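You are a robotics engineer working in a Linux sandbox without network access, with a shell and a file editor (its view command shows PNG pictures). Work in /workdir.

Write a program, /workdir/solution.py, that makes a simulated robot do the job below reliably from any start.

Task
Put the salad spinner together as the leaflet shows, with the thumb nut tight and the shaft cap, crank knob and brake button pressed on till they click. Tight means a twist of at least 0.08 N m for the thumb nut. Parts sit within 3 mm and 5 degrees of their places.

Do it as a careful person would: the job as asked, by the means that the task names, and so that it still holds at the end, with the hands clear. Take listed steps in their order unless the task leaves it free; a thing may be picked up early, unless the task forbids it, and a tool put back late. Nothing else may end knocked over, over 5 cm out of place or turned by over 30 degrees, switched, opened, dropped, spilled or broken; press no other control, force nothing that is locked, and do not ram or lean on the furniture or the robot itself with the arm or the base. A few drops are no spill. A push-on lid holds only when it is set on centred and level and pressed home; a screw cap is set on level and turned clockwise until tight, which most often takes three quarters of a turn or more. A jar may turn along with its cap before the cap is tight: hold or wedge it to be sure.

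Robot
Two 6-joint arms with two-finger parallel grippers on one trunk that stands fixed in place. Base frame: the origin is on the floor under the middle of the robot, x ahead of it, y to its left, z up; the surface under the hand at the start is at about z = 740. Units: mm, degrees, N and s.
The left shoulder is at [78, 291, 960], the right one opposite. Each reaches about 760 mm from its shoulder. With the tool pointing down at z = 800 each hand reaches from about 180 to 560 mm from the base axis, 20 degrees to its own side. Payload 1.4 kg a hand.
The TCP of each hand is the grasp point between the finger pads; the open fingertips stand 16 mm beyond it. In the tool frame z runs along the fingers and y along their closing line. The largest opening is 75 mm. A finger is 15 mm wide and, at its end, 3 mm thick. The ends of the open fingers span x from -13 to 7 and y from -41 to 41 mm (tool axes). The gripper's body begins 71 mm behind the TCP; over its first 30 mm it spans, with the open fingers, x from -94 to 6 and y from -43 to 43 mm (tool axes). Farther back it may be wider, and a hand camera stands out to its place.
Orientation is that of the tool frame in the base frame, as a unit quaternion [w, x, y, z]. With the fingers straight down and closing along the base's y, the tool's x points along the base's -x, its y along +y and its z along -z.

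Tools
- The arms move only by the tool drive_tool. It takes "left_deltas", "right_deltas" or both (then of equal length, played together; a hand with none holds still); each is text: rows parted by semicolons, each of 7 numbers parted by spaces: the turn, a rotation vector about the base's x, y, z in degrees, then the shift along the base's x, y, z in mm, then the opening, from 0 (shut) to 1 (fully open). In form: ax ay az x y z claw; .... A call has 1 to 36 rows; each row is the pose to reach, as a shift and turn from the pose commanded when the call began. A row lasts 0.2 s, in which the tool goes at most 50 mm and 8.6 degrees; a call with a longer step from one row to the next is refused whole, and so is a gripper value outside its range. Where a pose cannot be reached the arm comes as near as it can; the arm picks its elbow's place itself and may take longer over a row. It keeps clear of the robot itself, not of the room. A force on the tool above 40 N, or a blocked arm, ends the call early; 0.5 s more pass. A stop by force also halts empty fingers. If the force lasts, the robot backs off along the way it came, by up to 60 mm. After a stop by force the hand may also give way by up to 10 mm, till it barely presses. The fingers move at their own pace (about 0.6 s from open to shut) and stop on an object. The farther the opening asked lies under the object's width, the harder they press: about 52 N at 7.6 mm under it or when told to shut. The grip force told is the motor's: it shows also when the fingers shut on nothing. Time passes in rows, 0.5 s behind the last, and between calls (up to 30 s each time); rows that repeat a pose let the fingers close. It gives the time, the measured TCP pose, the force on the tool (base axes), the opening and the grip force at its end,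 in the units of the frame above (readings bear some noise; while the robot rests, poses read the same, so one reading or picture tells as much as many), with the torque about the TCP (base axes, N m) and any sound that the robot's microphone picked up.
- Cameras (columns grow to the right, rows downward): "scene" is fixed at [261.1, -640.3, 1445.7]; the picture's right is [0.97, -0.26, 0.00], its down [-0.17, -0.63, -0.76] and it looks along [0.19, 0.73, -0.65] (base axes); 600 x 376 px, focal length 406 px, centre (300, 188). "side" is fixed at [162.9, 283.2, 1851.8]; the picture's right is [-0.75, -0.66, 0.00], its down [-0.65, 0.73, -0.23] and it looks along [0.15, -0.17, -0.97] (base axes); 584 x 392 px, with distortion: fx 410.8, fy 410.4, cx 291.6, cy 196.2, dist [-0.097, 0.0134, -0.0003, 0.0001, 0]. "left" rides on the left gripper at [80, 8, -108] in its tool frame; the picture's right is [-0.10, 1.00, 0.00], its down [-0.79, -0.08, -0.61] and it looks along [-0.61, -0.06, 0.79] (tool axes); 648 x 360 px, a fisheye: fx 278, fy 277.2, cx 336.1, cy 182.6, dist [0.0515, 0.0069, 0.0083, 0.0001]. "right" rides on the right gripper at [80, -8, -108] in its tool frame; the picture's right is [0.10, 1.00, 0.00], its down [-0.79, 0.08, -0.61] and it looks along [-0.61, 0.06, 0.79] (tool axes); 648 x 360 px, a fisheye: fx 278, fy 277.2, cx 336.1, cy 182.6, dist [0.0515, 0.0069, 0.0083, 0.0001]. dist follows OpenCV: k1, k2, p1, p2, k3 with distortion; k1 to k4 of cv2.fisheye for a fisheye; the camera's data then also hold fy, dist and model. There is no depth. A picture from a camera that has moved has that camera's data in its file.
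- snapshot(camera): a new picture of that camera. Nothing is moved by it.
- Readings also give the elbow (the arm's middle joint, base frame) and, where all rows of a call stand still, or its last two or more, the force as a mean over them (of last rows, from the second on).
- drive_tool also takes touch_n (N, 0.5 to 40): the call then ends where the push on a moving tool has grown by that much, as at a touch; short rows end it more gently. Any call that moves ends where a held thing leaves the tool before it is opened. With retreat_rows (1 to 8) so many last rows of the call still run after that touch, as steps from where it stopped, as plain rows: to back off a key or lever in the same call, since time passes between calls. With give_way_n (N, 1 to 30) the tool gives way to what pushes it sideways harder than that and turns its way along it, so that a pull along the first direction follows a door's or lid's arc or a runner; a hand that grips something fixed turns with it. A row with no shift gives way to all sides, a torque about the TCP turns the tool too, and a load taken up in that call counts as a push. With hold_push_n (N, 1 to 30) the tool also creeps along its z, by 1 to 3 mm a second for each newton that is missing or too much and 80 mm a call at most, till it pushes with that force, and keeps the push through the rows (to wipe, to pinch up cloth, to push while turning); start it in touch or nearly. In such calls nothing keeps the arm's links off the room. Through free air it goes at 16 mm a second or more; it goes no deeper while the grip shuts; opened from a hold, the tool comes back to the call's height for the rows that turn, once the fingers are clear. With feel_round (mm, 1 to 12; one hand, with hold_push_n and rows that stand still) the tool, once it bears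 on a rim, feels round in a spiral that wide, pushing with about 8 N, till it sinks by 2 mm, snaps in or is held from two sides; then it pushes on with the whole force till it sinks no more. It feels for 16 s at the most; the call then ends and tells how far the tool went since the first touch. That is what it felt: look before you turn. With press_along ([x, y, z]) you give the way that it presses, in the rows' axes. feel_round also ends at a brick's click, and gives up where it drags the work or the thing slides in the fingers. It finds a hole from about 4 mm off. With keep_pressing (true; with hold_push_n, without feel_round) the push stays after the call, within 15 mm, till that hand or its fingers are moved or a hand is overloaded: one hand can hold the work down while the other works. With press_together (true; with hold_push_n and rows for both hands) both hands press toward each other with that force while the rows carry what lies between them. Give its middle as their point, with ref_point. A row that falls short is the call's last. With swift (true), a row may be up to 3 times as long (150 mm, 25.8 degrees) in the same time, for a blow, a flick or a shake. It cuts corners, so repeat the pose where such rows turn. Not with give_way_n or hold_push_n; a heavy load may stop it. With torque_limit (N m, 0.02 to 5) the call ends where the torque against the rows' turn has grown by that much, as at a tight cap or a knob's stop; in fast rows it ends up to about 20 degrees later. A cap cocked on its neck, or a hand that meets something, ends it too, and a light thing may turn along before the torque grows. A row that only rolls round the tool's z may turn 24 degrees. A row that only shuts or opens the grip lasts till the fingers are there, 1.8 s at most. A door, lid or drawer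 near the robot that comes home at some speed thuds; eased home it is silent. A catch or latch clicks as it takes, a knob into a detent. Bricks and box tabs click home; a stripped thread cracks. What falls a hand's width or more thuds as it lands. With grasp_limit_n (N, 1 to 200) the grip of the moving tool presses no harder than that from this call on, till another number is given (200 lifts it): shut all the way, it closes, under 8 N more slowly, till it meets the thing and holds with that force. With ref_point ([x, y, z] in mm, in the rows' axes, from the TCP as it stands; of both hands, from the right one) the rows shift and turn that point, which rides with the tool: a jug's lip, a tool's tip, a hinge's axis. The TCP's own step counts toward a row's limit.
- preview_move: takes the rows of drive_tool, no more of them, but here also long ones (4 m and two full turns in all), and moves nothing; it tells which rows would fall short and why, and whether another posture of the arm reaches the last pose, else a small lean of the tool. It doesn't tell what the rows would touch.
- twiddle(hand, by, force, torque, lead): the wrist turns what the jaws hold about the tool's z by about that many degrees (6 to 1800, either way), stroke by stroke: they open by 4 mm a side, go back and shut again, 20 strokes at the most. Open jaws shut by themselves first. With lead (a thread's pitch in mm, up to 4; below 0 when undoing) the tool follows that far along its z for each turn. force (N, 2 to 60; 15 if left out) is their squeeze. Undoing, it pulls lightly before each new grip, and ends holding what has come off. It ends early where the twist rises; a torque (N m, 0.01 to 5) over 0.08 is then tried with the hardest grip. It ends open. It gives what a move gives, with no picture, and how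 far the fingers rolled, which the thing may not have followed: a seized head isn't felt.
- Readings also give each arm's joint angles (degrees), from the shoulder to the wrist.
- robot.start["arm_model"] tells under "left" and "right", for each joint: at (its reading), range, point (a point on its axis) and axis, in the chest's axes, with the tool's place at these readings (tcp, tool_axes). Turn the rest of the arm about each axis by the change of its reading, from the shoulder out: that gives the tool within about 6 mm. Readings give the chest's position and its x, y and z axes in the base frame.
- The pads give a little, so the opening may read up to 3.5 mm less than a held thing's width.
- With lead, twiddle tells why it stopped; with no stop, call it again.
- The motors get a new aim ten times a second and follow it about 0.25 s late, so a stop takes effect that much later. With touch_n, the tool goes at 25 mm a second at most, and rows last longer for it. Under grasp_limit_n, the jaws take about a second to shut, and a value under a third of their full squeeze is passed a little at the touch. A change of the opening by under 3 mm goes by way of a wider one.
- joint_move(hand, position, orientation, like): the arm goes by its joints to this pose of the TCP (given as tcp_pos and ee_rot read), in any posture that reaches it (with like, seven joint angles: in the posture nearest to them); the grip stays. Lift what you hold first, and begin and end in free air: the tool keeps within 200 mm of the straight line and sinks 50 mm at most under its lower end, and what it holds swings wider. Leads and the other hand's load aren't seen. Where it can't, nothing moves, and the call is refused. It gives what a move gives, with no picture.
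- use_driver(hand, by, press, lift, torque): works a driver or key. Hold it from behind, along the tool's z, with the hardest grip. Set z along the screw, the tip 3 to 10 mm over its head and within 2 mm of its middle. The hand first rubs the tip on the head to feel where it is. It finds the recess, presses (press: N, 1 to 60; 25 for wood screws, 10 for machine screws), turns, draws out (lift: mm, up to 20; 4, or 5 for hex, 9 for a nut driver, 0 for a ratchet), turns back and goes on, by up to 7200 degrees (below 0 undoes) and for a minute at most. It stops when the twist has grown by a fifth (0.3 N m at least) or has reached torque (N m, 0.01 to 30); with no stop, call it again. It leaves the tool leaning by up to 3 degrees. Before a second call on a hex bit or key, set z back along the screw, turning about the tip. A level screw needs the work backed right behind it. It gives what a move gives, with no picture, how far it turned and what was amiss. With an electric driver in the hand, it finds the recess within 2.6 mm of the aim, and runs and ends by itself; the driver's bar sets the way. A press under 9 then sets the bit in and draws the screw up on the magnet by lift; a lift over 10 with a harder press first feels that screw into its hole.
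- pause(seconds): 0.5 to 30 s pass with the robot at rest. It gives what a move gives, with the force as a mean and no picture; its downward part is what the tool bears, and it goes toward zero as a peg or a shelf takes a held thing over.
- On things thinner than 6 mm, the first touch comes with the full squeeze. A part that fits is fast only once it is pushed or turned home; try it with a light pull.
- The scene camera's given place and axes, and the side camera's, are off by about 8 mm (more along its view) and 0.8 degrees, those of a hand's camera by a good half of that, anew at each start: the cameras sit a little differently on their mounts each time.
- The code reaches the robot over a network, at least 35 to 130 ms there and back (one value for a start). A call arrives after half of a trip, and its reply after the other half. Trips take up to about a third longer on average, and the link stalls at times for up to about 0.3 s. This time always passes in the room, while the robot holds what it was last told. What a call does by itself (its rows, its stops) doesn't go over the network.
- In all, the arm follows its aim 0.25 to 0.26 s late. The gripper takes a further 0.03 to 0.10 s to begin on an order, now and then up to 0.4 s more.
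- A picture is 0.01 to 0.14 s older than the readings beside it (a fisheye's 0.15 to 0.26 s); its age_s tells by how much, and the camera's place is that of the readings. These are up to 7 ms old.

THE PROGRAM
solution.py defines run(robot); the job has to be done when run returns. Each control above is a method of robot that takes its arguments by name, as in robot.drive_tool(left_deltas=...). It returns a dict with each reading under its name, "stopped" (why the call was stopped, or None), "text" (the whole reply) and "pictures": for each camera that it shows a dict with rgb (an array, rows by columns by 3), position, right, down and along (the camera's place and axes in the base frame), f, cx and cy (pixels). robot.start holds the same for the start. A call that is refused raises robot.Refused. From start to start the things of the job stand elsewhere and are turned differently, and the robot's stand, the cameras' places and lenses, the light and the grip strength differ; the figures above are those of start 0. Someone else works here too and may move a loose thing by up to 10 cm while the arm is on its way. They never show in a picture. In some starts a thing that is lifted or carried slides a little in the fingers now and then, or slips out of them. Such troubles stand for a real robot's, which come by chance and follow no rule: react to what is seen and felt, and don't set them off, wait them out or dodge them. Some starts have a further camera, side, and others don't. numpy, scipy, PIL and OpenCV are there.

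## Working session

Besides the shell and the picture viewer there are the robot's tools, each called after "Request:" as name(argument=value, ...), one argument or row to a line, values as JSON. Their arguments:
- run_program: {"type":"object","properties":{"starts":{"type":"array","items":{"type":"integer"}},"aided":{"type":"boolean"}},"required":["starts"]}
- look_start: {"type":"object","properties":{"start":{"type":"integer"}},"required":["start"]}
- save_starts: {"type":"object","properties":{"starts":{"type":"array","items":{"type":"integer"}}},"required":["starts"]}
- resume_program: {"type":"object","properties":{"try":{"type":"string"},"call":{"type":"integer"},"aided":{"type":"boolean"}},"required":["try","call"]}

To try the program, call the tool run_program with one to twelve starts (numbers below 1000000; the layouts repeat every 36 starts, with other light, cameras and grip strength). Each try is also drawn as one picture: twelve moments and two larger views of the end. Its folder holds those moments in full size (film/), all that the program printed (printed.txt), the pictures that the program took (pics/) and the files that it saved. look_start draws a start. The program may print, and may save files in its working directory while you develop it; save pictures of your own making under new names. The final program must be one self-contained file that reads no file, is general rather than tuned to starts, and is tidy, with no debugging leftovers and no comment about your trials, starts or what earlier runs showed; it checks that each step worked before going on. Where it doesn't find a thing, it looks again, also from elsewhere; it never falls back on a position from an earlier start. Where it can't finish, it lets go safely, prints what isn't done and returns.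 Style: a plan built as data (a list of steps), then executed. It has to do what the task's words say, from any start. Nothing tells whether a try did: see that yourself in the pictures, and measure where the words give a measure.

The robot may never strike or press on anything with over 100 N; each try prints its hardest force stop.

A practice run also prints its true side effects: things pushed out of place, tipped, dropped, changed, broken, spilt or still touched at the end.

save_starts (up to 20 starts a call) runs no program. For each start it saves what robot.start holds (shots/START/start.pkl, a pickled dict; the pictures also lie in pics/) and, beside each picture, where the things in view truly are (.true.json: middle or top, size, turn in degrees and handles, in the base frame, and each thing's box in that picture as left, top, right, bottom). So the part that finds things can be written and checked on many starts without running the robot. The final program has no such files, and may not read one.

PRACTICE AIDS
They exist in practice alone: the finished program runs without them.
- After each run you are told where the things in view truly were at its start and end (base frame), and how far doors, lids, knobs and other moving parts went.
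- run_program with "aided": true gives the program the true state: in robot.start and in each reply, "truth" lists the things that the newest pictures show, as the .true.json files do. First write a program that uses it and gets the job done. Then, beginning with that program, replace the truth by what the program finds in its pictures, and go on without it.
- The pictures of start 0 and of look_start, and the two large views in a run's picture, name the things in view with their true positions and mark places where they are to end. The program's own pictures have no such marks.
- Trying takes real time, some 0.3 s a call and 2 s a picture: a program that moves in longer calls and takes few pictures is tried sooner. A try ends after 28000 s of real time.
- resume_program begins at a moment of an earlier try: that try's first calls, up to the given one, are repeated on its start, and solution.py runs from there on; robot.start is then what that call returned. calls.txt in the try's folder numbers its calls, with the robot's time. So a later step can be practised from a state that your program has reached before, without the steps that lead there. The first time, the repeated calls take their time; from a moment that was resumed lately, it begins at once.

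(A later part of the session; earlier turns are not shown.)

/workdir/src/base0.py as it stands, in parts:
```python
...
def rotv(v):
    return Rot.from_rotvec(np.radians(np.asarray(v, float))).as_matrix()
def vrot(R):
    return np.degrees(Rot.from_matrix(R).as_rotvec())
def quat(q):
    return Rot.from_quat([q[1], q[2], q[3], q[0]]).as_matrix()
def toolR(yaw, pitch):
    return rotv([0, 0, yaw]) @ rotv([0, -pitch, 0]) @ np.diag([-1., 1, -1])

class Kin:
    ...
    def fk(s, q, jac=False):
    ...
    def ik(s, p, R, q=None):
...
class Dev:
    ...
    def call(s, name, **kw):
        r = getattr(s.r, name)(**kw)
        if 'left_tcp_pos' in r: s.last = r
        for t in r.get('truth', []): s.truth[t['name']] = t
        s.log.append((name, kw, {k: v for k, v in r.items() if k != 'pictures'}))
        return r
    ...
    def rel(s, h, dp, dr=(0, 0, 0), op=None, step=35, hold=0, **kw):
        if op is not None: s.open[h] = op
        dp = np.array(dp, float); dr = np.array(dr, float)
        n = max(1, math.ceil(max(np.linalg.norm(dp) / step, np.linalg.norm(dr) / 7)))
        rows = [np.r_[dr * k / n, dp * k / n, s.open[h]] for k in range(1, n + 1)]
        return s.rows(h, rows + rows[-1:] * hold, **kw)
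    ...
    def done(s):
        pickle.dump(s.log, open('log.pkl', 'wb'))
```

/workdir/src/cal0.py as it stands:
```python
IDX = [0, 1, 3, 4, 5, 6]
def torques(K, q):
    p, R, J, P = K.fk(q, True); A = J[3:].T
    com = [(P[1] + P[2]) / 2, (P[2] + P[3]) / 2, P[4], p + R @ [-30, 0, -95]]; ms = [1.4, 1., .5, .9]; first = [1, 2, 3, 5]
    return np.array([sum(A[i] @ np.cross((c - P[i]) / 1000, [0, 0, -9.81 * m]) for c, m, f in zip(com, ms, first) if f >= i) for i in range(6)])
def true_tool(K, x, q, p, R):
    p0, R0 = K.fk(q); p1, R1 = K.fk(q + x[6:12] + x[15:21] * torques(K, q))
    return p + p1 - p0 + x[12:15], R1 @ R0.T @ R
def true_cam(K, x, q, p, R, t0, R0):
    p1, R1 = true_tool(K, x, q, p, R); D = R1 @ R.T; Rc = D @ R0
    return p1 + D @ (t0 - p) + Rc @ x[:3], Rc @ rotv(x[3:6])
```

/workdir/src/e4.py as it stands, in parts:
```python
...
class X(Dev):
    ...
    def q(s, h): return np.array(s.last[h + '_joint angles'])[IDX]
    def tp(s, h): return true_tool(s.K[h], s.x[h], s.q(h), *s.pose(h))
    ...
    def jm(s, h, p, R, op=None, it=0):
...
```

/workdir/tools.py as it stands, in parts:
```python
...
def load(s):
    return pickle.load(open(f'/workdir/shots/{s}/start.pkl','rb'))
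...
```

```bash
cd /workdir && cat tmp/pnp.py tmp/fing3.py tmp/small.py tmp/fing.py tmp/show.py src/e10.py src/e9.py
```

```text
import sys; sys.path.insert(0,'src')
from vis0 import *
from tools import *
import glob
from scipy.ndimage import gaussian_filter1d
DIM=dict(lidz=763,lidr=94,discz=762,discr=79,baskz=828,baskr=79.2,bowlz=847,bowlr=88.7,ringz=752.5,ringr=68,ringi=61,hubz=760,hubr=16,x0=-164.4,y0=-429,y1=429,tx=-204.2,lidhole=6)
def model(T,D,cam):
    b=T['spinner board']['centre']; c=lambda n:np.array(T[n]['centre'][:2])
    x0,x1,y0,y1=b[0]+D['x0'],b[0]+150,b[1]+D['y0'],b[1]+D['y1']
    M={}
    M['front']=line([x0,y0,752],[x0,y1,752],60); M['table']=line([b[0]+D['tx'],y0,740],[b[0]+D['tx'],y1,740],60)
    M['s0']=line([x0,y0,752],[x1,y0,752],20); M['s1']=line([x0,y1,752],[x1,y1,752],20)
    if T['spinner lid']['tilt']==0:
        M['lid']=circle([*c('spinner lid'),D['lidz']],D['lidr']); M['hole']=circle([*c('spinner lid'),D['lidz']],D['lidhole'],12)
    if T['drive disc']['tilt']==0: M['disc']=circle([*c('drive disc'),D['discz']],D['discr'])
    M['bask']=circle([*c('spinner basket'),D['baskz']],D['baskr'])
    M['bowl']=circle([*c('spinner bowl'),D['bowlz']],D['bowlr'])
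    M['ring']=circle([*c('spinner bowl'),D['ringz']],D['ringi'],40); M['hub']=circle([*c('spinner bowl'),D['hubz']],D['hubr'],20)
    for n,r in (('shaft cap',10),('thumb nut',12),('crank knob',9),('brake button',13)):
        P,Tn=circle([*c(n),T[n]['foot_top_z'][1]-.5],r,16); k=((P-[*c(n),0])[:,:2]@(c(n)-cam[:2]))>0
        P=P.copy(); P[~k,2]=T[n]['foot_top_z'][0]+.3
        M[n]=(P,Tn)
    P=np.vstack([m[0] for m in M.values()]); Tn=np.vstack([m[1] for m in M.values()])
    return P,Tn,np.concatenate([[k]*len(m[0]) for k,m in M.items()])
def normals(v,P,Tn):
    uv=v.project(P); d=v.project(P+Tn*.1)-uv; d/=np.linalg.norm(d,axis=1)[:,None]+1e-9
    return uv,np.c_[d[:,1],-d[:,0]]
def feat(img):
    L=np.log(cv2.GaussianBlur(img,(0,0),.7)+12); m=L.mean(2,keepdims=True)
    return (L-m)*2.5+m*.6
def measure(v,uv,n,rad):
    s=np.arange(-rad-2,rad+2.01,.5); pts=uv[:,None]+s[None,:,None]*n[:,None]
    pr=sample(v.ft,pts); g=np.linalg.norm(pr[:,2:]-pr[:,:-2],axis=2); s1=s[1:-1]
    raw=sample(v.sm,pts); gr=np.linalg.norm(raw[:,2:]-raw[:,:-2],axis=2)
    pk=np.zeros_like(g,bool); pk[:,1:-1]=(g[:,1:-1]>=g[:,2:])&(g[:,1:-1]>g[:,:-2])
    sc=np.where(pk&(abs(s1)<=rad),np.minimum(g,.25)*np.exp(-.5*(s1/(rad*.6))**2),0)
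    j=sc.argmax(1); i=np.arange(len(j)); j=np.clip(j,3,len(s1)-4)
    w=np.stack([gr[i,j+k] for k in range(-3,4)],1); w=np.maximum(w-.5*w.max(1,keepdims=True),0)+1e-6
    off=s1[j]+(w@np.arange(-3,4))/w.sum(1)*.5
    return off,sc.max(1)>.04
def inmask(mask,uv):
    ok=(uv[:,0]>3)&(uv[:,0]<644)&(uv[:,1]>3)&(uv[:,1]<356)
    ok[ok]=mask[uv[ok,1].astype(int),uv[ok,0].astype(int)]
    return ok
def fit(v,T,D,mask,coarse=True):
    R0,t0=v.R0,v.t0
    if coarse:
        P,Tn,nm=model(T,D,v.t); gx=cv2.Sobel(v.ft,-1,1,0)/8; gy=cv2.Sobel(v.ft,-1,0,1)/8
        E=[cv2.GaussianBlur(x*mask,(0,0),2) for x in ((gx*gx).sum(2),(gx*gy).sum(2),(gy*gy).sum(2))]; E=np.dstack(E).astype(np.float32)
        uv,n=normals(v,P,Tn); ok=inmask(mask,uv); P=P[ok]; n=n[ok]; piv=t0+R0@[0,30,-60]
        best=(-1,)
        G=np.stack(np.meshgrid(*[np.arange(-5,5.1,.625)]*3),-1).reshape(-1,3); Rs=Rot.from_rotvec(np.radians(G)).as_matrix()
        Q=np.einsum('gnj,gjk->gnk',(P-piv)[None]-np.einsum('gij,j->gi',Rs,t0-piv)[:,None],Rs@R0)
        e=sample(E,v.pc(Q)); sc=np.minimum(np.sqrt(np.abs(e[...,0]*n[:,0]**2+2*e[...,1]*n[:,0]*n[:,1]+e[...,2]*n[:,1]**2)),.08).sum(1)
        g=sc.argmax(); v.R=Rs[g]@R0; v.t=piv+Rs[g]@(t0-piv)
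    for rad in ((7,7,5,5,3,3,2,2) if coarse else (3,2,2)):
        P,Tn,nm=model(T,D,v.t); uv,n=normals(v,P,Tn); off,ok=measure(v,uv,n,rad); ok&=inmask(mask,uv)
        tg=uv+n*off[:,None]
        for it in range(3):
            Q=(P-v.t)@v.R; r=((v.pc(Q)-tg)*n).sum(1); J=[]
            for k in range(3):
                e=np.eye(3)[k]; J.append(((v.pc(Q-.01*e)-v.pc(Q))*n).sum(1)/.01)
            for k in range(3):
                e=np.eye(3)[k]; J.append(((v.pc(Q-np.cross(e,Q)*math.radians(.01))-v.pc(Q))*n).sum(1)/.01)
            J=np.array(J).T; w=ok/(1+(r/(rad*.35))**2)**2
            pr=np.array([1/10]*3+[1/4]*3)**2*(rad*.5)**2; x0=np.r_[(v.t-t0)@v.R,vrot(R0.T@v.R)]
            H=J.T@(J*w[:,None])+np.diag(pr); dx=-np.linalg.solve(H,J.T@(w*r)+pr*x0)
            v.t=v.t+v.R@dx[:3]; v.R=v.R@rotv(dx[3:])
    v.obs=(tg,n,w,nm,J,r); v.cov=np.linalg.inv(H)*.3**2; v.inl=(ok&(abs(r)<.6)).sum(); v.tot=inmask(mask,uv).sum()
def loadrun(run):
    V=[]
    for f in sorted(glob.glob(run+'/s0*.pkl')):
        d=pickle.load(open(f,'rb')); v=View(d['pic']); v.d=d; v.R0,v.t0=v.R.copy(),v.t.copy(); v.ft=feat(v.img); v.sm=cv2.GaussianBlur(v.img,(0,0),.5); v.run=run; V.append(v)
    for h in('left','right'):
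        m=np.percentile([v.img[...,0]-v.img[...,2] for v in V if v.d['cam']==h],85,axis=0)
        mask=cv2.erode((m>30).astype(np.uint8),np.ones((7,7)))>0
        for v in V:
            if v.d['cam']==h: v.mask=mask
    return V
if __name__=='__main__':
    V=sum([loadrun('runs/005_start%d'%s) for s in (0,1,18)],[]); D=dict(DIM); keys=list(D)
    for rnd in range(3):
        for v in V: fit(v,v.d['truth'],D,v.mask,rnd==0)
        A=np.eye(len(keys))*.05; b=np.zeros(len(keys))
        for v in V:
            if v.inl<.4*v.tot: continue
            tg,n,w,nm,J,r=v.obs; f=lambda D:((v.project(model(v.d['truth'],D,v.t)[0])-tg)*n).sum(1); r=f(D)
            K=np.array([(f({**D,k:D[k]+.05})-r)/.05 for k in keys]).T
            Hi=np.linalg.inv(J.T@(J*w[:,None])+1e-3*np.eye(6)); C=K.T@(J*w[:,None])
            A+=K.T@(K*w[:,None])-C@Hi@C.T; b+=K.T@(w*r)-C@Hi@J.T@(w*r)
        for k in ('lidr','baskz','bowlz','discr'): i=keys.index(k); A[i,i]+=300; b[i]+=300*(D[k]-DIM[k])
        for k,x in zip(keys,np.linalg.solve(A,b)): D[k]-=1.5*x
        print({k:round(float(x),1) for k,x in D.items()},np.mean([v.inl/v.tot for v in V]))
    pickle.dump([dict(run=v.run,h=v.d['cam'],last=v.d['last'],R=v.R,t=v.t,R0=v.R0,t0=v.t0,cov=v.cov,q=v.inl/v.tot) for v in V],open('tmp/poses.pkl','wb'))
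    ims=[]
    for v in V[:60:7]:
        im=v.rgb.copy(); uv=v.project(model(v.d['truth'],D,v.t)[0]); w=v.obs[2]; draw(im,uv[w>.3],(0,255,255)); draw(im,uv[w<=.3],(255,0,255)); ims.append(im)
    save(grid(ims,3))
import sys; sys.path.insert(0,'tmp')
from fing import *
from scipy.optimize import least_squares
np.set_printoptions(precision=2,suppress=True,linewidth=200)
def fmodel(s,w):
    xf,zt,th,o1,o2,xb,sl,rel=s; h=w/2; P=[];T=[]
    for sg in(1,-1):
        for a,b,n in (([xf,h+.8,zt],[xf,h+th-.8,zt],3),([xf-1.5,h,zt],[xb+1,h,zt],6),([xb-2,h+rel*.1,zt-2*sl],[xb-20,h+rel,zt-20*sl],8),([xf,h+th+o1/8,zt-2],[xf,h+th+o1,zt-16],8),([xf,h+th+o1,zt-16],[xf,h+th+o1+o2,zt-26],5)):
            p,t=line(a,b,n); P.append(p*[1,sg,1]); T.append(t*[1,sg,1])
    return np.vstack(P),np.vstack(T)
def fedges(v,P,T,rad):
    uv=v.project(P); d=v.project(P+T*.1)-uv; d/=np.linalg.norm(d,axis=1)[:,None]; n=np.c_[d[:,1],-d[:,0]]
    inside=v.project(np.c_[0*P[:,0]+2,np.sign(P[:,1])*(abs(P[:,1]).min()+2),np.minimum(P[:,2],12)-4]); n*=np.sign(((uv-inside)*n).sum(1))[:,None]
    s=np.arange(-rad-2,rad+2.01,.5); pr=sample(v.g,uv[:,None]+s[None,:,None]*n[:,None]); g=pr[:,2:]-pr[:,:-2]; s1=s[1:-1]
    sc=g*(np.pad(pr,((0,0),(3,0)),'edge')[:,1:-4]<90)*np.exp(-.5*(s1/rad)**2); j=np.clip(sc.argmax(1),3,len(s1)-4); i=np.arange(len(j))
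    w=np.stack([g[i,j+k] for k in range(-3,4)],1); w=np.maximum(w-.3*w.max(1,keepdims=True),0)+1e-6
    return uv+n*(s1[j]+(w@np.arange(-3,4))/w.sum(1)*.5)[:,None],n,sc.max(1)>8
def prep(pic,last,h,rgb=None):
    v=View(pic); p=np.array(last[h+'_tcp_pos']); R=quat(last[h+'_ee_rot']); v.t=R.T@(v.t-p); v.R=R.T@v.R; v.t0,v.R0=v.t.copy(),v.R.copy(); v.w=last[h+'_width']; v.x=np.zeros(6)
    v.g=cv2.GaussianBlur((v.img if rgb is None else rgb.astype(np.float32)).max(2),(0,0),.5); return v
def setx(v,x): v.x=x; v.t=v.t0+v.R0@x[:3]; v.R=v.R0@rotv(x[3:])
def ffit(v,s,coarse,rot=(0,0,0),rs=.45):
    P,T=fmodel(s,v.w)
    if coarse:
        best=-1; gx=cv2.Sobel(v.g,-1,1,0); gy=cv2.Sobel(v.g,-1,0,1); _,n,_=fedges(v,P,T,1); G=np.stack(np.meshgrid(np.arange(-10,10,.7),np.arange(-10,10,.7),np.arange(-14,14,1.5)),-1).reshape(-1,3)
        uv=v.pc((P-v.t0)@v.R0-G[:,None]); sc=np.clip(sample(cv2.GaussianBlur(gx,(0,0),1),uv)*n[:,0]+sample(cv2.GaussianBlur(gy,(0,0),1),uv)*n[:,1],-40,40).sum(1); setx(v,np.r_[G[sc.argmax()],0,0,0])
    for rad in(3,2,1.5):
        tg,n,ok=fedges(v,P,T,rad)
        def res(x): setx(v,x); return np.r_[((v.project(P)-tg)*n).sum(1)*ok/.3,x[:3]/8,(x[3:]-rot)/rs*.7]
        r=least_squares(res,v.x,loss='cauchy'); setx(v,r.x)
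    v.obs=tg,n,ok; v.J=r.jac; v.r=res(r.x)
S0=np.array([6.3,16,2.6,3,4,-6,1,0.])
if __name__=='__main__':
    V=[prep(d['pictures'][h],d,h) for d in map(load,range(36)) for h in('left','right')]; s=S0.copy()
    for rnd in range(5):
        for v in V: ffit(v,s,rnd==0)
        H=np.eye(8)*.1; b=np.zeros(8)
        for v in V:
            tg,n,ok=v.obs; f=lambda s:np.r_[((v.project(fmodel(s,v.w)[0])-tg)*n).sum(1)*ok/.3,np.zeros(6)]; Ks=np.array([(f(s+.01*e)-f(s))/.01 for e in np.eye(8)]).T
            x=v.x.copy()
            def g(x): setx(v,x); return f(s)+np.r_[0*ok,x[:3]/4,x[3:]/.45]
            J=np.array([(g(x+.01*e)-g(x))/.01 for e in np.eye(6)]).T; r=g(x); w=1/(1+r**2); w[-6:]=1
            Hi=np.linalg.inv(J.T@(J*w[:,None])); Cc=Ks.T@(J*w[:,None]); H+=Ks.T@(Ks*w[:,None])-Cc@Hi@Cc.T; b+=Ks.T@(w*r)-Cc@Hi@J.T@(w*r)
        s-=np.linalg.solve(H,b); X=np.array([v.x for v in V]); print(s,X.mean(0),X.std(0),np.median([np.median(abs(v.r)) for v in V])*.3)
    print(np.sqrt(np.diag(np.linalg.inv(H)))); print(np.array([np.mean(abs(v.r[:-6])[v.obs[2]]<1.5) for v in V]))
    for s_ in(0,1,18): print(s_,V[2*s_].x,C[s_,'left'][:6],V[2*s_+1].x,C[s_,'right'][:6])
import sys; sys.path.insert(0,'tmp')
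from fing import *
np.set_printoptions(precision=2,suppress=True,linewidth=200)
G=pickle.load(open('runs/012_start0/log.pkl','rb')); h='left'; K_=K[h]; prev=None; pc=None
for i,(n,kw,r) in enumerate(G[:19]):
    if 'left_deltas' not in kw: continue
    rows=kw['left_deltas'].split(';'); row=np.array(rows[-1].split(),float); p=np.array(r[h+'_tcp_pos']); R=quat(r[h+'_ee_rot']); q=np.array(r[h+'_joint angles'])[IDX]
    if prev is not None:
        pc=pc+row[3:6]; Rc=rotv(row[:3])@Rc; qc=K_.ik(pc,Rc,q)[0]; qm=K_.ik(p,R,q)[0]
        print(i,len(rows),'dt %.2f'%(r['time']-prev[3]),'cmd',row[3:6],'got',p-prev[0],'| dqc',qc-prev[4],'lag',qm-qc)
    else: pc,Rc=p,R; qc=K_.ik(pc,Rc,q)[0]
    prev=p,R,q,r['time'],qc
import sys; sys.path.insert(0,'src')
from vis0 import *
from tools import *
import glob
exec(open('src/cal0.py').read())
C=pickle.load(open('tmp/cal.pkl','rb')); st=load(0); K={h:Kin(st['arm_model'][h],np.array(st['chest position'])) for h in('left','right')}
def tt(last,h,s=0): return true_tool(K[h],C[s,h],np.array(last[h+'_joint angles'])[IDX],np.array(last[h+'_tcp_pos']),quat(last[h+'_ee_rot']))
def tv(d,s=0):
    v=View(d['pic']); h=d['cam']; last=d['last']
    v.t,v.R=true_cam(K[h],C[s,h],np.array(last[h+'_joint angles'])[IDX],np.array(last[h+'_tcp_pos']),quat(last[h+'_ee_rot']),v.t,v.R); return v
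if __name__=='__main__':
  L=[pickle.load(open(f,'rb')) for f in sorted(glob.glob('runs/006_start0/s0*.pkl'))]; ims=[]
  for i,ax,off in ((9,0,-2),(5,0,-39),(7,1,6),(8,1,0)):
    d=L[i]; v=tv(d); p,R=tt(d['last'],'left'); a,z=np.meshgrid(np.arange(-90,60,.3),np.arange(-120,40,.3))
    P=np.stack([a,0*a+off,z] if ax==0 else [0*a+off,a+15,z],-1); im=255*(sample(v.img,v.project(p+P@R.T))/255)**.5
    a0=-90 if ax==0 else -75
    for k in range(-80,70,10): im[:,min(499,max(0,int((k-a0)/.3)))][::3]=(0,255,255) if k else (255,0,0)
    for k in range(-120,40,10): im[int((k+120)/.3)][::3]=(0,255,255) if k else (255,0,0)
    ims.append(im)
  save(grid(ims,4))
import sys,glob,os
from tools import *
run=sys.argv[1] if len(sys.argv)>1 and sys.argv[1]!='-' else sorted(glob.glob('runs/*'))[-1]
F=sorted(glob.glob(run+'/s[0-9]*.pkl')); sel=[F[int(i)] for i in sys.argv[2].split(',')] if len(sys.argv)>2 and sys.argv[2]!='-' else F
crop=[int(x) for x in sys.argv[3].split(',')] if len(sys.argv)>3 else [100,0,560,300]; k=float(sys.argv[4]) if len(sys.argv)>4 else 1
ims=[]
for f in sel:
    im=pickle.load(open(f,'rb'))['pic']['rgb'][crop[1]:crop[3],crop[0]:crop[2]]; im=(255*(up(im,k)/255.)**.8).astype(np.uint8)
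    cv2.putText(im,os.path.basename(f)[1:-4],(4,14),0,.5,(0,255,255)); ims.append(im)
save(grid(ims,max(1,min(len(ims),1900//ims[0].shape[1]))))
def run(robot):
    D = X(robot); L, R = 'left', 'right'
    D.snap('side'); n = 'thumb nut'
    S = np.r_[D.T('crank wheel')[:2], 752]
    g = (0, 0, 10)
    D.pick(L, D.T(n) + [0, 0, 10], toolR(-62, 22), g, force=20, lift=150, snap=False); D.say(L, 'lifted', n)
    D.put(L, n, S + [0, 0, 121 + 10], toolR(25, 22), g, over=16, release=0, touch=4, extra=0)
    def say(t):
        p, _ = D.tp(L); r = D.last; T = D.truth
        print(t, len(D.log), p.round(1), r['left_contact_force'], r['left_torque'][2], r['stopped'], r.get('heard'), r['left_width'], T[n]['centre'], T[n]['yaw'], T[n]['tilt'], T['crank wheel']['yaw'], T['spinner lid']['yaw'])
    for k in range(8):
        ref = list(D.tp(L)[1] @ g)
        D.rows(L, [[0, 0, -8 * i, 0, 0, 0, 0] for i in range(1, 11)], hold_push_n=3, press_along=[0, 0, -1], ref_point=ref, torque_limit=.12); say('turn')
        D.rel(L, [0, 0, 0], op=.45)
        c = D.tp(L)[0] + D.tp(L)[1] @ g; Rt = toolR(25, 22)
        D.rows(L, [[0, 0, 8 * i, 0, 0, 0, .45] for i in range(1, 11)], ref_point=list(D.tp(L)[1] @ g))
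        D.lin(L, np.r_[S[:2], D.truth[n]['centre'][2] + 2] - Rt @ g, Rt, it=2); say('back')
        D.rel(L, [0, 0, 0], op=0)
    D.snap(L)
    D.done()
def run(robot):
    D = X(robot); L, R = 'left', 'right'
    B = np.array([492, 162, 752.]); D.snap('side'); N = ('small gear', 'drive disc', 'spinner basket')
    def say(t):
        p, _ = D.tp(L); r = D.last
        print(t, p.round(1), r['left_contact_force'], r['left_torque'][2], r['stopped'], *[(D.truth[n]['centre'][2], D.truth[n]['yaw']) for n in N], 'rel', (D.truth[N[0]]['yaw'] - D.truth[N[1]]['yaw'] + 30) % 60 - 30)
    D.open[L] = 0
    ref = list(D.tp(L)[1] @ [0, 0, 9])
    for k in range(2):
        D.rows(L, [[0, 0, 4 * i, 0, 0, 0, 0] for i in range(1, 8)], hold_push_n=3, press_along=[0, 0, -1], ref_point=ref); say('press turn')
        ref = list(D.tp(L)[1] @ [0, 0, 9])
    D.rel(L, [0, 0, 0], op=.55); say('open'); D.rel(L, [0, 0, 50])
    D.jm(R, [200, -520, 1000.], toolR(-50, 0))
    g = (0, 0, 9)
    D.pick(L, D.T('shaft cap') + [0, 0, 10], toolR(-43, 15), g, force=40, lift=140, snap=False); D.say(L, 'lifted', 'shaft cap')
    D.put(L, 'shaft cap', B + [0, 0, 110 + 10], toolR(-18, 15), g, over=16, release=0, touch=5)
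    for f in (8, 15, 25):
        D.rows(L, [[0] * 7] * 6, hold_push_n=f, press_along=[0, 0, -1]); D.say(L, 'push %d' % f, 'shaft cap')
    D.rel(L, [0, 0, 0], op=.5); D.rel(L, [0, 0, 50]); D.snap(L, 'cap'); D.say(L, 'after', 'shaft cap', 'spinner lid')
    S = np.r_[D.T('spinner lid')[:2], 752] + 45 * ev(D.truth['spinner lid']['yaw'])
    D.pick(L, D.T('crank wheel') + [0, 0, 18], toolR(-45, 20), (0, 0, 11), op=.4, force=40, lift=150); D.say(L, 'lifted', 'crank wheel')
    D.put(L, 'crank wheel', S + [0, 0, 99 + 18], toolR(-18, 20), (0, 0, 11), over=37, release=.4, touch=6, clear=55)
    D.say(L, 'x', 'small gear', 'spinner lid')
    D.done()
```

View /workdir/start0/pics/000_scene.png

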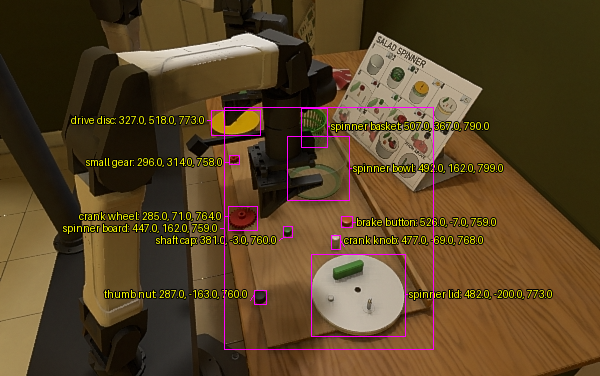

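```bash
cd /workdir && python tmp/small.py | head -70; ls runs/011_start0 | head -60; cat tmp/fric.py
```

```text
2 3 dt 1.30 cmd [ -0.32  -0.68 -91.59] got [ -0.6  -0.9 -88.1] | dqc [ -0.01   4.7   13.14 -18.5   -0.29  -0.15] lag [ 0.1  -0.49  0.12  0.13  0.2   0.03]
3 1 dt 0.80 cmd [ 0.46 -0.21 -3.23] got [ 0.2  0.6 -4.4] | dqc [-0.09  0.56 -0.31 -0.04 -0.18 -0.03] lag [ 0.16 -0.5   0.4  -0.04  0.43  0.03]
4 1 dt 0.80 cmd [  0.26  -0.83 -23.9 ] got [  1.2  -2.  -23.8] | dqc [-0.06  2.47  1.26 -3.82 -0.23  0.01] lag [ 0.   -0.33  0.11 -0.07  0.06  0.04]
5 1 dt 0.80 cmd [-0.83  1.06  0.05] got [-1.3 -0.4  0.2] | dqc [ 0.15 -0.19  0.3   0.03  0.36 -0.05] lag [ 0.11 -0.17 -0.21 -0.01 -0.05 -0.24]
6 1 dt 0.80 cmd [ 0.42  1.46 -0.17] got [1.3 1.2 0.4] | dqc [-0.09 -0.16  0.31 -0.05  0.14  0.3 ] lag [-0.05 -0.02 -0.66  0.38 -0.3  -0.18]
7 1 dt 1.90 cmd [0. 0. 0.] got [-0.5  0.5  0.1] | dqc [ 0.   -0.01  0.01 -0.01  0.    0.  ] lag [ 0.09 -0.22 -0.29  0.17  0.07 -0.13]
8 6 dt 1.80 cmd [  0.   0. 150.] got [ -1.5   2.  141.3] | dqc [ -0.    -8.04 -20.6   28.63  -0.    -0.  ] lag [ 0.11  0.29  0.63 -0.48 -0.04 -0.13]
9 1 dt 0.80 cmd [ 0.    0.   23.68] got [ 0.8 -0.5 30.5] | dqc [ 0.    0.84 -6.87  6.03  0.    0.  ] lag [ 0.02 -0.61  0.87 -0.74 -0.18 -0.3 ]
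10 17 dt 4.10 cmd [254.93 313.57  -7.93] got [254.2 311.3  -8.2] | dqc [-45.2   -2.42   5.18   3.41  13.85  39.8 ] lag [ 0.19 -0.02 -0.23  0.25 -0.42 -0.14]
11 1 dt 0.80 cmd [1.19 2.26 0.22] got [ 1.1  2.5 -4.6] | dqc [-0.05 -0.42  0.79 -0.77  0.71 -0.04] lag [ 0.2   0.28  0.28 -0.18 -0.29 -0.03]
12 1 dt 0.80 cmd [ 0.1  -0.22  4.77] got [0.2 0.3 6.7] | dqc [-0.02 -0.25 -0.59  0.49 -0.14 -0.07] lag [ 0.19 -0.17  0.69 -0.49 -0.14 -0.06]
13 1 dt 0.90 cmd [ -0.09  -0.5  -30.78] got [ -1.3   1.3 -34.3] | dqc [ 0.01 -0.08  7.06 -6.65 -0.13  0.03] lag [ 0.11 -0.07  1.25 -0.74  0.04 -0.1 ]
14 1 dt 0.80 cmd [ 1.34 -1.83  3.3 ] got [ 2.4 -2.1  6.7] | dqc [ 0.08  0.06 -0.78  0.33 -0.19  0.04] lag [ 0.16  0.    0.39 -0.14  0.23 -0.06]
15 1 dt 0.80 cmd [-1.07  0.24 -3.21] got [-1.1 -0.6 -2.4] | dqc [-0.05 -0.1   0.86 -0.58 -0.2  -0.03] lag [ 0.15  0.01  0.2  -0.02 -0.09 -0.13]
16 1 dt 1.00 cmd [ 0.03  0.82 -0.82] got [-1.  -0.6 -2.6] | dqc [ 0.02 -0.01  0.21 -0.15  0.32  0.03] lag [ 0.3  -0.21  0.98 -0.64 -0.21 -0.14]
18 6 dt 1.20 cmd [  0.   0. -16.] got [-0.7  2.3 -1.8] | dqc [ 0.    0.18  3.32 -3.5   0.    0.  ] lag [ 0.06 -0.51 -1.79  2.64 -0.3  -0.23]
calls.txt
film
film.png
log.pkl
pics
printed.txt
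s000_side_.pkl
s001_left_over.pkl
s002_left_down.pkl
s003_left_cap.pkl
s004_left_pre.pkl
s005_left_held.pkl
s006_left_over.pkl
s007_left_down.pkl
s008_left_after.pkl
solution.py
import sys; sys.path.insert(0,'tmp')
from fing import *
np.set_printoptions(precision=2,suppress=True,linewidth=200)
for s in (0,1,18):
    G=pickle.load(open('runs/005_start%d/log.pkl'%s,'rb')); st=load(s)
    for h in('left','right'):
        K_=Kin(st['arm_model'][h],np.array(st['chest position'])); p=np.array(st[h+'_tcp_pos']); R=quat(st[h+'_ee_rot']); q=np.array(st[h+'_joint angles'])[IDX]; E=[];Dq=[];Tq=[]
        for n,kw,r in G:
            if h+'_deltas' in kw:
                row=np.array(kw[h+'_deltas'].split(';')[-1].split(),float); p=p+row[3:6]; R=rotv(row[:3])@R
                qm=np.array(r[h+'_joint angles'])[IDX]; qc,e=K_.ik(p,R,qm); E.append(qm-qc); Dq.append(qc-q); q=qc; Tq.append(torques(K_,qm))
        E=np.array(E);Dq=np.array(Dq);Tq=np.array(Tq); out=[]
        for j in range(6):
            k=abs(Dq[:,j])>4; X=np.c_[np.ones(k.sum()),np.sign(Dq[k,j]),Tq[k,j]-Tq[k,j].mean()]; c=np.linalg.lstsq(X,E[k,j],rcond=1e-6)[0]; out.append(np.r_[c,(E[k,j]-X@c).std()])
        print(s,h,'off/fric/tau/res',*np.array(out).T)
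```

```bash
cd /workdir && cat > src/e11.py <<'EOF'
def run(robot):
    D = X(robot); L, R = 'left', 'right'
    D.jm(R, [200, -520, 1000.], toolR(-50, 0))
    D.jm(L, [500, 160, 930.], toolR(-18, 20))
    def P(n=3):
        for i in range(n): D.call('pause', seconds=.5)
    P(4)
    for d in ([0, 0, -30], [0, 0, 30], [20, 0, 0], [-20, 0, 0], [0, 20, 0], [0, -20, 0]):
        D.rel(L, d); P(4)
    for d in ([0, 0, -30], [0, 0, 30]):
        D.rel(L, d, step=5); P(3)
    for ax in range(3):
        for sg in (1, -1):
            for k in range(4):
                D.rel(L, np.eye(3)[ax] * sg); P(1)
    D.done()
EOF
cat src/base0.py src/cal0.py src/e4.py src/e11.py > solution.py
cat > tmp/small2.py <<'EOF'
import sys; sys.path.insert(0,'tmp')
from fing import *
np.set_printoptions(precision=2,suppress=True,linewidth=200)
run=sorted(glob.glob('runs/*'))[-1]
G=pickle.load(open(run+'/log.pkl','rb')); h='left'; K_=K[h]
pc=np.array(st[h+'_tcp_pos']); Rc=quat(st[h+'_ee_rot']); line=''
for i,(n,kw,r) in enumerate(G):
    if n=='snapshot': continue
    p=np.array(r[h+'_tcp_pos']); R=quat(r[h+'_ee_rot']); q=np.array(r[h+'_joint angles'])[IDX]
    if 'left_deltas' in kw:
        print(line)
        rows=kw['left_deltas'].split(';'); row=np.array(rows[-1].split(),float); pc=pc+row[3:6]; Rc=rotv(row[:3])@Rc
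        line='%d n%d %s:'%(i,len(rows),row[3:6])
    qc=K_.ik(pc,Rc,q)[0]; qm=K_.ik(p,R,q)[0]
    line+=' '+str((p-pc).round(1))
    if i+1==len(G) or G[i+1][0]!='pause': line+=' q '+str(qm-qc)
print(line)
EOF
```

```text
(no output)
```

Request:
run_program(
  starts=[0],
)

```text
start 0: the program ran to its end; ended at 100 s after 92 calls; force stops 0; side effects: none; picture: runs/013_start0/film.png
truly, at the start (base frame, mm): spinner basket middle [507.0, 367.0, 790.0], turned -90.0 degrees; drive disc middle [327.0, 518.0, 773.0], turned -177.0 degrees; spinner lid middle [482.0, -200.0, 773.0], turned -83.0 degrees; small gear middle [296.0, 314.0, 758.0], turned 37.0 degrees; crank wheel middle [285.0, 71.0, 764.0], turned 42.0 degrees; shaft cap middle [381.0, -3.0, 760.0], turned 55.0 degrees; thumb nut middle [287.0, -163.0, 760.0], turned 10.0 degrees; crank knob middle [477.0, -69.0, 768.0], turned 129.0 degrees; brake button middle [526.0, -7.0, 759.0], turned -41.0 degrees; spinner bowl middle [492.0, 162.0, 799.0], turned -90.0 degrees; spinner board middle [447.0, 162.0, 759.0], turned -90.0 degrees
truly, at the end (base frame, mm): spinner basket middle [507.0, 367.0, 790.0], turned -90.0 degrees; drive disc middle [327.0, 518.0, 773.0], turned -177.0 degrees; spinner lid middle [482.0, -200.0, 773.0], turned -83.0 degrees; small gear middle [296.0, 314.0, 758.0], turned 37.0 degrees; crank wheel middle [285.0, 71.0, 764.0], turned 42.0 degrees; shaft cap middle [381.0, -3.0, 760.0], turned 55.0 degrees; thumb nut middle [287.0, -163.0, 760.0], turned 10.0 degrees; crank knob middle [477.0, -69.0, 768.0], turned 129.0 degrees; brake button middle [526.0, -7.0, 759.0], turned -41.0 degrees; spinner bowl middle [492.0, 162.0,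 799.0], turned -90.0 degrees; spinner board middle [447.0, 162.0, 759.0], turned -90.0 degrees; spinner leaflet middle [785.0, 289.0, 873.0], turned -77.0 degrees
```

```bash
cd /workdir && python tmp/small2.py
```

```text
 [0.  0.2 0. ] q [-0.03 -0.02  0.02 -0.    0.   -0.03]
1 n8 [213.54 -14.29 -61.14]: [-1.2  0.7  2.1] [-1.2  0.6  2.3] [-1.2  0.6  2.3] [-1.1  0.7  2.3] [-1.1  0.7  2.3] q [-0.05 -0.5   0.27  0.08 -0.02 -0.02]
6 n1 [  0.   0. -30.]: [0.1 0.2 1.6] [-0.   0.3  1.1] [-0.1  0.4  1.1] [-0.   0.2  0.8] [-0.   0.2  0.8] q [ 0.01 -0.18  0.12 -0.08  0.13  0.13]
11 n1 [ 0.  0. 30.]: [-0.9  0.6 -4.6] [-0.9  0.6 -3.8] [-0.9  0.6 -3.7] [-0.8  0.6 -3.7] [-0.8  0.6 -3.6] q [-0.04  0.25  0.32 -0.14  0.   -0.  ]
16 n1 [20.  0.  0.]: [0.2 0.1 1.7] [0.1 0.3 2.4] [0.2 0.3 2.4] [0.2 0.3 2.4] [0.2 0.3 2.4] q [ 0.01 -0.38  0.14 -0.12  0.16  0.11]
21 n1 [-20.   0.   0.]: [ 0.6  2.5 -2.5] [ 0.5  2.6 -2.9] [ 0.5  2.5 -2.9] [ 0.5  2.5 -2.9] [ 0.4  2.5 -2.8] q [-0.33  0.48 -0.23  0.29 -0.1  -0.16]
26 n1 [ 0. 20.  0.]: [ 0.1  0.6 -0.9] [-0.   0.6 -1.2] [-0.   0.7 -1.2] [-0.   0.7 -1.2] [-0.   0.7 -1.2] q [-0.03  0.29 -0.24  0.29  0.17  0.09]
31 n1 [  0. -20.   0.]: [0.7 0.8 3.7] [0.7 0.9 3.6] [0.7 0.9 3.5] [0.7 0.9 3.5] [0.7 0.9 3.5] q [-0.21 -0.49  0.07 -0.12 -0.28 -0.25]
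36 n6 [  0.   0. -30.]: [-0.1  0.6  1.9] [-0.1  0.6  1.8] [-0.2  0.6  1.8] [-0.2  0.6  1.7] q [-0.11 -0.32  0.13  0.01 -0.16 -0.05]
40 n6 [ 0.  0. 30.]: [-0.8  1.5 -3.7] [-1.1  0.9 -4.3] [-1.1  0.9 -4.3] [-1.   0.9 -4.2] q [-0.15  0.17  0.6  -0.36 -0.26 -0.07]
44 n1 [1. 0. 0.]: [-0.4  0.4 -1.4] [-0.4  0.4 -1.3] q [-0.09 -0.06  0.37 -0.26 -0.19 -0.03]
46 n1 [1. 0. 0.]: [-0.4  0.8  0.3] [-0.5  0.6  0.5] q [-0.1  -0.34  0.45 -0.27 -0.15 -0.04]
48 n1 [1. 0. 0.]: [-0.8  0.1  1.7] [-0.8  0.1  1.8] q [-0.03 -0.4   0.24 -0.01 -0.13  0.02]
50 n1 [1. 0. 0.]: [-0.7  0.9  1.4] [-0.6 -0.1  1.3] q [-0.01 -0.33  0.25 -0.09 -0.12  0.04]
52 n1 [-1. -0. -0.]: [-0.  -1.1  1.9] [ 0.1 -0.6  1.6] q [ 0.02 -0.14 -0.12  0.07 -0.1   0.07]
54 n1 [-1. -0. -0.]: [ 0.5 -0.1  0.1] [ 0.5 -0.1  0.1] q [-0.06  0.05 -0.09 -0.03 -0.16 -0.  ]
56 n1 [-1. -0. -0.]: [ 1.  -0.  -0.3] [ 1.  -0.  -0.4] q [-0.09  0.16 -0.15 -0.08 -0.17 -0.03]
58 n1 [-1. -0. -0.]: [ 0.2  0.2 -2.3] [ 0.2  0.2 -2.3] q [-0.1   0.35 -0.08  0.03 -0.25 -0.13]
60 n1 [0. 1. 0.]: [ 0.2 -0.8 -2.3] [ 0.2 -0.9 -2.3] q [ 0.03  0.43 -0.2   0.06 -0.19 -0.01]
62 n1 [0. 1. 0.]: [ 0.1 -0.9 -2.7] [-0.  -0.9 -2.7] q [ 0.03  0.49 -0.23  0.13 -0.19  0.1 ]
64 n1 [0. 1. 0.]: [ 0.6 -0.9 -2.9] [ 0.6 -1.  -2.8] q [ 0.03  0.53 -0.25 -0.   -0.17  0.1 ]
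66 n1 [0. 1. 0.]: [-0.5 -0.8 -2.2] [-0.5 -0.9 -2.4] q [ 0.09  0.39 -0.15  0.17 -0.06  0.14]
68 n1 [-0. -1. -0.]: [-0.4 -0.2 -1.9] [-0.4 -0.2 -1.9] q [ 0.01  0.24 -0.02  0.08 -0.07  0.06]
70 n1 [-0. -1. -0.]: [-0.4 -0.2 -2.2] [-0.4 -0.2 -2.2] q [ 0.01  0.25  0.04  0.01 -0.07  0.06]
72 n1 [-0. -1. -0.]: [-0.5  0.2 -2. ] [-0.5  0.2 -2. ] q [-0.08  0.18  0.1   0.01 -0.24 -0.11]
74 n1 [-0. -1. -0.]: [-0.6  0.8 -2. ] [-0.6  0.8 -1.9] q [-0.15  0.12  0.18 -0.   -0.26 -0.17]
76 n1 [0. 0. 1.]: [-0.7  0.5 -2.1] [-0.6  0.5 -2.1] q [-0.1   0.01  0.42 -0.26 -0.23 -0.15]
78 n1 [0. 0. 1.]: [-0.   0.5 -1.7] [-0.   0.5 -1.6] q [-0.12  0.03  0.3  -0.27 -0.22 -0.17]
80 n1 [0. 0. 1.]: [-0.4  0.1 -2.5] [-0.3  0.2 -2.5] q [-0.08  0.1   0.36 -0.3  -0.22 -0.13]
82 n1 [0. 0. 1.]: [ 0.4  0.4 -1.3] [ 0.4  0.4 -1.2] q [-0.12  0.01  0.27 -0.33 -0.18 -0.06]
84 n1 [-0. -0. -1.]: [ 0.5  0.5 -0.2] [ 0.5  0.5 -0.2] q [-0.13  0.01  0.04 -0.11 -0.19 -0.07]
86 n1 [-0. -0. -1.]: [ 0.5 -0.2  0.4] [ 0.5 -0.1  0.5] q [-0.06  0.04 -0.17  0.06 -0.16 -0.  ]
88 n1 [-0. -0. -1.]: [-0.2  0.7 -0.6] [-0.3  0.6 -0.7] q [-0.13  0.06  0.02  0.1  -0.22 -0.05]
90 n1 [-0. -0. -1.]: [-0.4  0.6 -0.8] [-0.5  0.6 -0.8] q [-0.12  0.02  0.1   0.05 -0.21 -0.04]
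```

```bash
cd /workdir && cat >> src/e4.py <<'EOF'
PRE = np.array([.9, 1.3, 1.3, 1.1, 1., 1.])
def fine(s, h, p, R, tol=.35, it=4, log=None):
    K = s.K[h]
    for i in range(it):
        p0, R0 = s.tp(h); q0 = s.q(h); pa, Ra, J, _ = K.fk(q0, True)
        e = p - p0
        if log is not None and i: log.append(e.round(1))
        if i and np.linalg.norm(e[:2]) < tol and abs(e[2]) < 1: break
        q1 = K.ik(pa + e, R @ R0.T @ Ra, q0)[0]; J = K.fk(q1, True)[2]
        dn = np.linalg.solve(J, [0, 0, -1, 0, 0, 0]); sg = np.where(dn > -.002, 1, -1)
        for lift in range(6, 40, 2):
            back = sg * np.maximum(PRE, abs(dn) * lift)
            if (J @ -back)[2] > 5: break
        Q = [q0 + (q1 - back - q0) * k for k in (.5, 1, 1)] + [q1 - back * k for k in (.7, .45, .25, .1, .02, 0, 0)]
        s.rows(h, [np.r_[vrot(b @ Ra.T), a - pa, s.open[h]] for a, b in map(K.fk, Q)])
X.fine = fine
EOF
cat > src/e11.py <<'EOF'
def run(robot):
    D = X(robot); L, R = 'left', 'right'
    D.jm(R, [200, -520, 1000.], toolR(-50, 0))
    for p, Rt in (([500, 160, 900.], toolR(-18, 20)), ([620, 60, 900.], toolR(-20, 42)), ([400, 200, 880.], toolR(20, 0)), ([300, 400, 800.], toolR(20, 0))):
        D.jm(L, p, Rt)
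        for d in ([0, 0, 0], [1, 1, 0], [-2, 0, 0], [0, -1, 0]):
            lg = []; D.fine(L, np.array(p) + d, Rt, tol=0, it=4, log=lg); print(p, d, *lg)
        p0 = D.tp(L)[0]; D.rel(L, [0, 0, -8], step=2); print('down', (D.tp(L)[0] - p0).round(1))
        p0 = D.tp(L)[0]; D.rel(L, [0, 0, -8], step=2, touch_n=6); print('down', (D.tp(L)[0] - p0).round(1))
    D.done()
EOF
cat src/base0.py src/cal0.py src/e4.py src/e11.py > solution.py
```

```text
(no output)
```

Request:
run_program(
  starts=[0],
  aided=true,
)

```text
start 0: the program ran to its end; ended at 194 s after 77 calls; force stops 0; side effects: none; picture: runs/014_start0/film.png
truly, at the start (base frame, mm): spinner basket middle [507.0, 367.0, 790.0], turned -90.0 degrees; drive disc middle [327.0, 518.0, 773.0], turned -177.0 degrees; spinner lid middle [482.0, -200.0, 773.0], turned -83.0 degrees; small gear middle [296.0, 314.0, 758.0], turned 37.0 degrees; crank wheel middle [285.0, 71.0, 764.0], turned 42.0 degrees; shaft cap middle [381.0, -3.0, 760.0], turned 55.0 degrees; thumb nut middle [287.0, -163.0, 760.0], turned 10.0 degrees; crank knob middle [477.0, -69.0, 768.0], turned 129.0 degrees; brake button middle [526.0, -7.0, 759.0], turned -41.0 degrees; spinner bowl middle [492.0, 162.0, 799.0], turned -90.0 degrees; spinner board middle [447.0, 162.0, 759.0], turned -90.0 degrees
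truly, at the end (base frame, mm): spinner basket middle [507.0, 367.0, 790.0], turned -90.0 degrees; drive disc middle [327.0, 518.0, 773.0], turned -177.0 degrees; spinner lid middle [482.0, -200.0, 773.0], turned -83.0 degrees; small gear middle [296.0, 314.0, 758.0], turned 37.0 degrees; crank wheel middle [285.0, 71.0, 764.0], turned 42.0 degrees; shaft cap middle [381.0, -3.0, 760.0], turned 55.0 degrees; thumb nut middle [287.0, -163.0, 760.0], turned 10.0 degrees; crank knob middle [477.0, -69.0, 768.0], turned 129.0 degrees; brake button middle [526.0, -7.0, 759.0], turned -41.0 degrees; spinner board middle [447.0, 162.0, 759.0], turned -90.0 degrees; spinner bowl middle [407.0, 127.0, 799.0], turned -180.0 degrees; green napkin middle [400.0, 833.0, 760.0], its own corners [[421.0, 818.0, 740.0], [383.0, 712.0, 741.0], [446.0, 793.0, 751.0], [382.0, 977.0, 741.0]], 18% lying open
[500, 160, 900.0] [0, 0, 0] [-2.1 -0.4 -0.4] [0.5 0.1 0.4] [-0.   0.3  0.8]
[500, 160, 900.0] [1, 1, 0] [ 0.2 -0.6 -1.1] [0.6 0.1 1.7] [-1.2 -0.4 -0.6]
[500, 160, 900.0] [-2, 0, 0] [-0.6 -0.2 -0. ] [ 0.3 -0.8  0.3] [-1.1  0.9 -1.2]
[500, 160, 900.0] [0, -1, 0] [0.9 0.2 1. ] [-1.4  0.6 -2.1] [ 1.3 -0.2  1.5]
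down [-0.3 -1.4 -8.6]
down [ 0.3  1.5 -7.4]
[620, 60, 900.0] [0, 0, 0] [0.3 0.9 0.9] [-0.7 -1.2 -1.6] [1.  0.6 1.3]
[620, 60, 900.0] [1, 1, 0] [ 0.4 -0.3  1.1] [1.  0.  0.7] [-1.1  0.  -1.5]
[620, 60, 900.0] [-2, 0, 0] [ 0.8 -0.6  1.3] [-1.1  1.4  0.2] [ 0.7 -0.9  0.4]
[620, 60, 900.0] [0, -1, 0] [-0.7  0.1 -1.5] [0.5 1.3 3. ] [-0.4 -0.1 -3.8]
down [-0.5  0.1 -7.7]
down [-0.7 -0.  -9.6]
[400, 200, 880.0] [0, 0, 0] [-0.5 -0.5 -3.5] [ 0.8 -1.  -0.4] [-1.3  0.8 -1. ]
[400, 200, 880.0] [1, 1, 0] [0.  0.4 0.3] [ 0.4 -0.6  0.5] [-0.8  1.1 -0.1]
[400, 200, 880.0] [-2, 0, 0] [-0.9  0.6  0.3] [ 0.3 -0.9 -1.5] [-0.3  0.1 -0. ]
[400, 200, 880.0] [0, -1, 0] [ 0.6 -1.1  2.3] [-1.1  0.8 -2.2] [-0.6  0.3 -0.1]
down [ 0.4  0.5 -6.9]
down [-0.6 -0.8 -8.1]
[300, 400, 800.0] [0, 0, 0] [-1.4 -1.  -2.8] [1.  0.4 1.2] [-1.  -0.4 -1.3]
[300, 400, 800.0] [1, 1, 0] [1.  1.4 0.8] [-0.3 -0.5 -0.7] [-0.1 -0.9  0.5]
[300, 400, 800.0] [-2, 0, 0] [-1.1 -0.2  0.4] [0.1 0.7 0.1] [-0.6 -1.  -0.8]
[300, 400, 800.0] [0, -1, 0] [-0.7 -0.5 -0.8] [ 1.2 -0.6 -0.4] [ 0.1  0.3 -0.4]
down [ 0.1 -0.9 -9.5]
down [ 1.3  1.2 -6.7]
```

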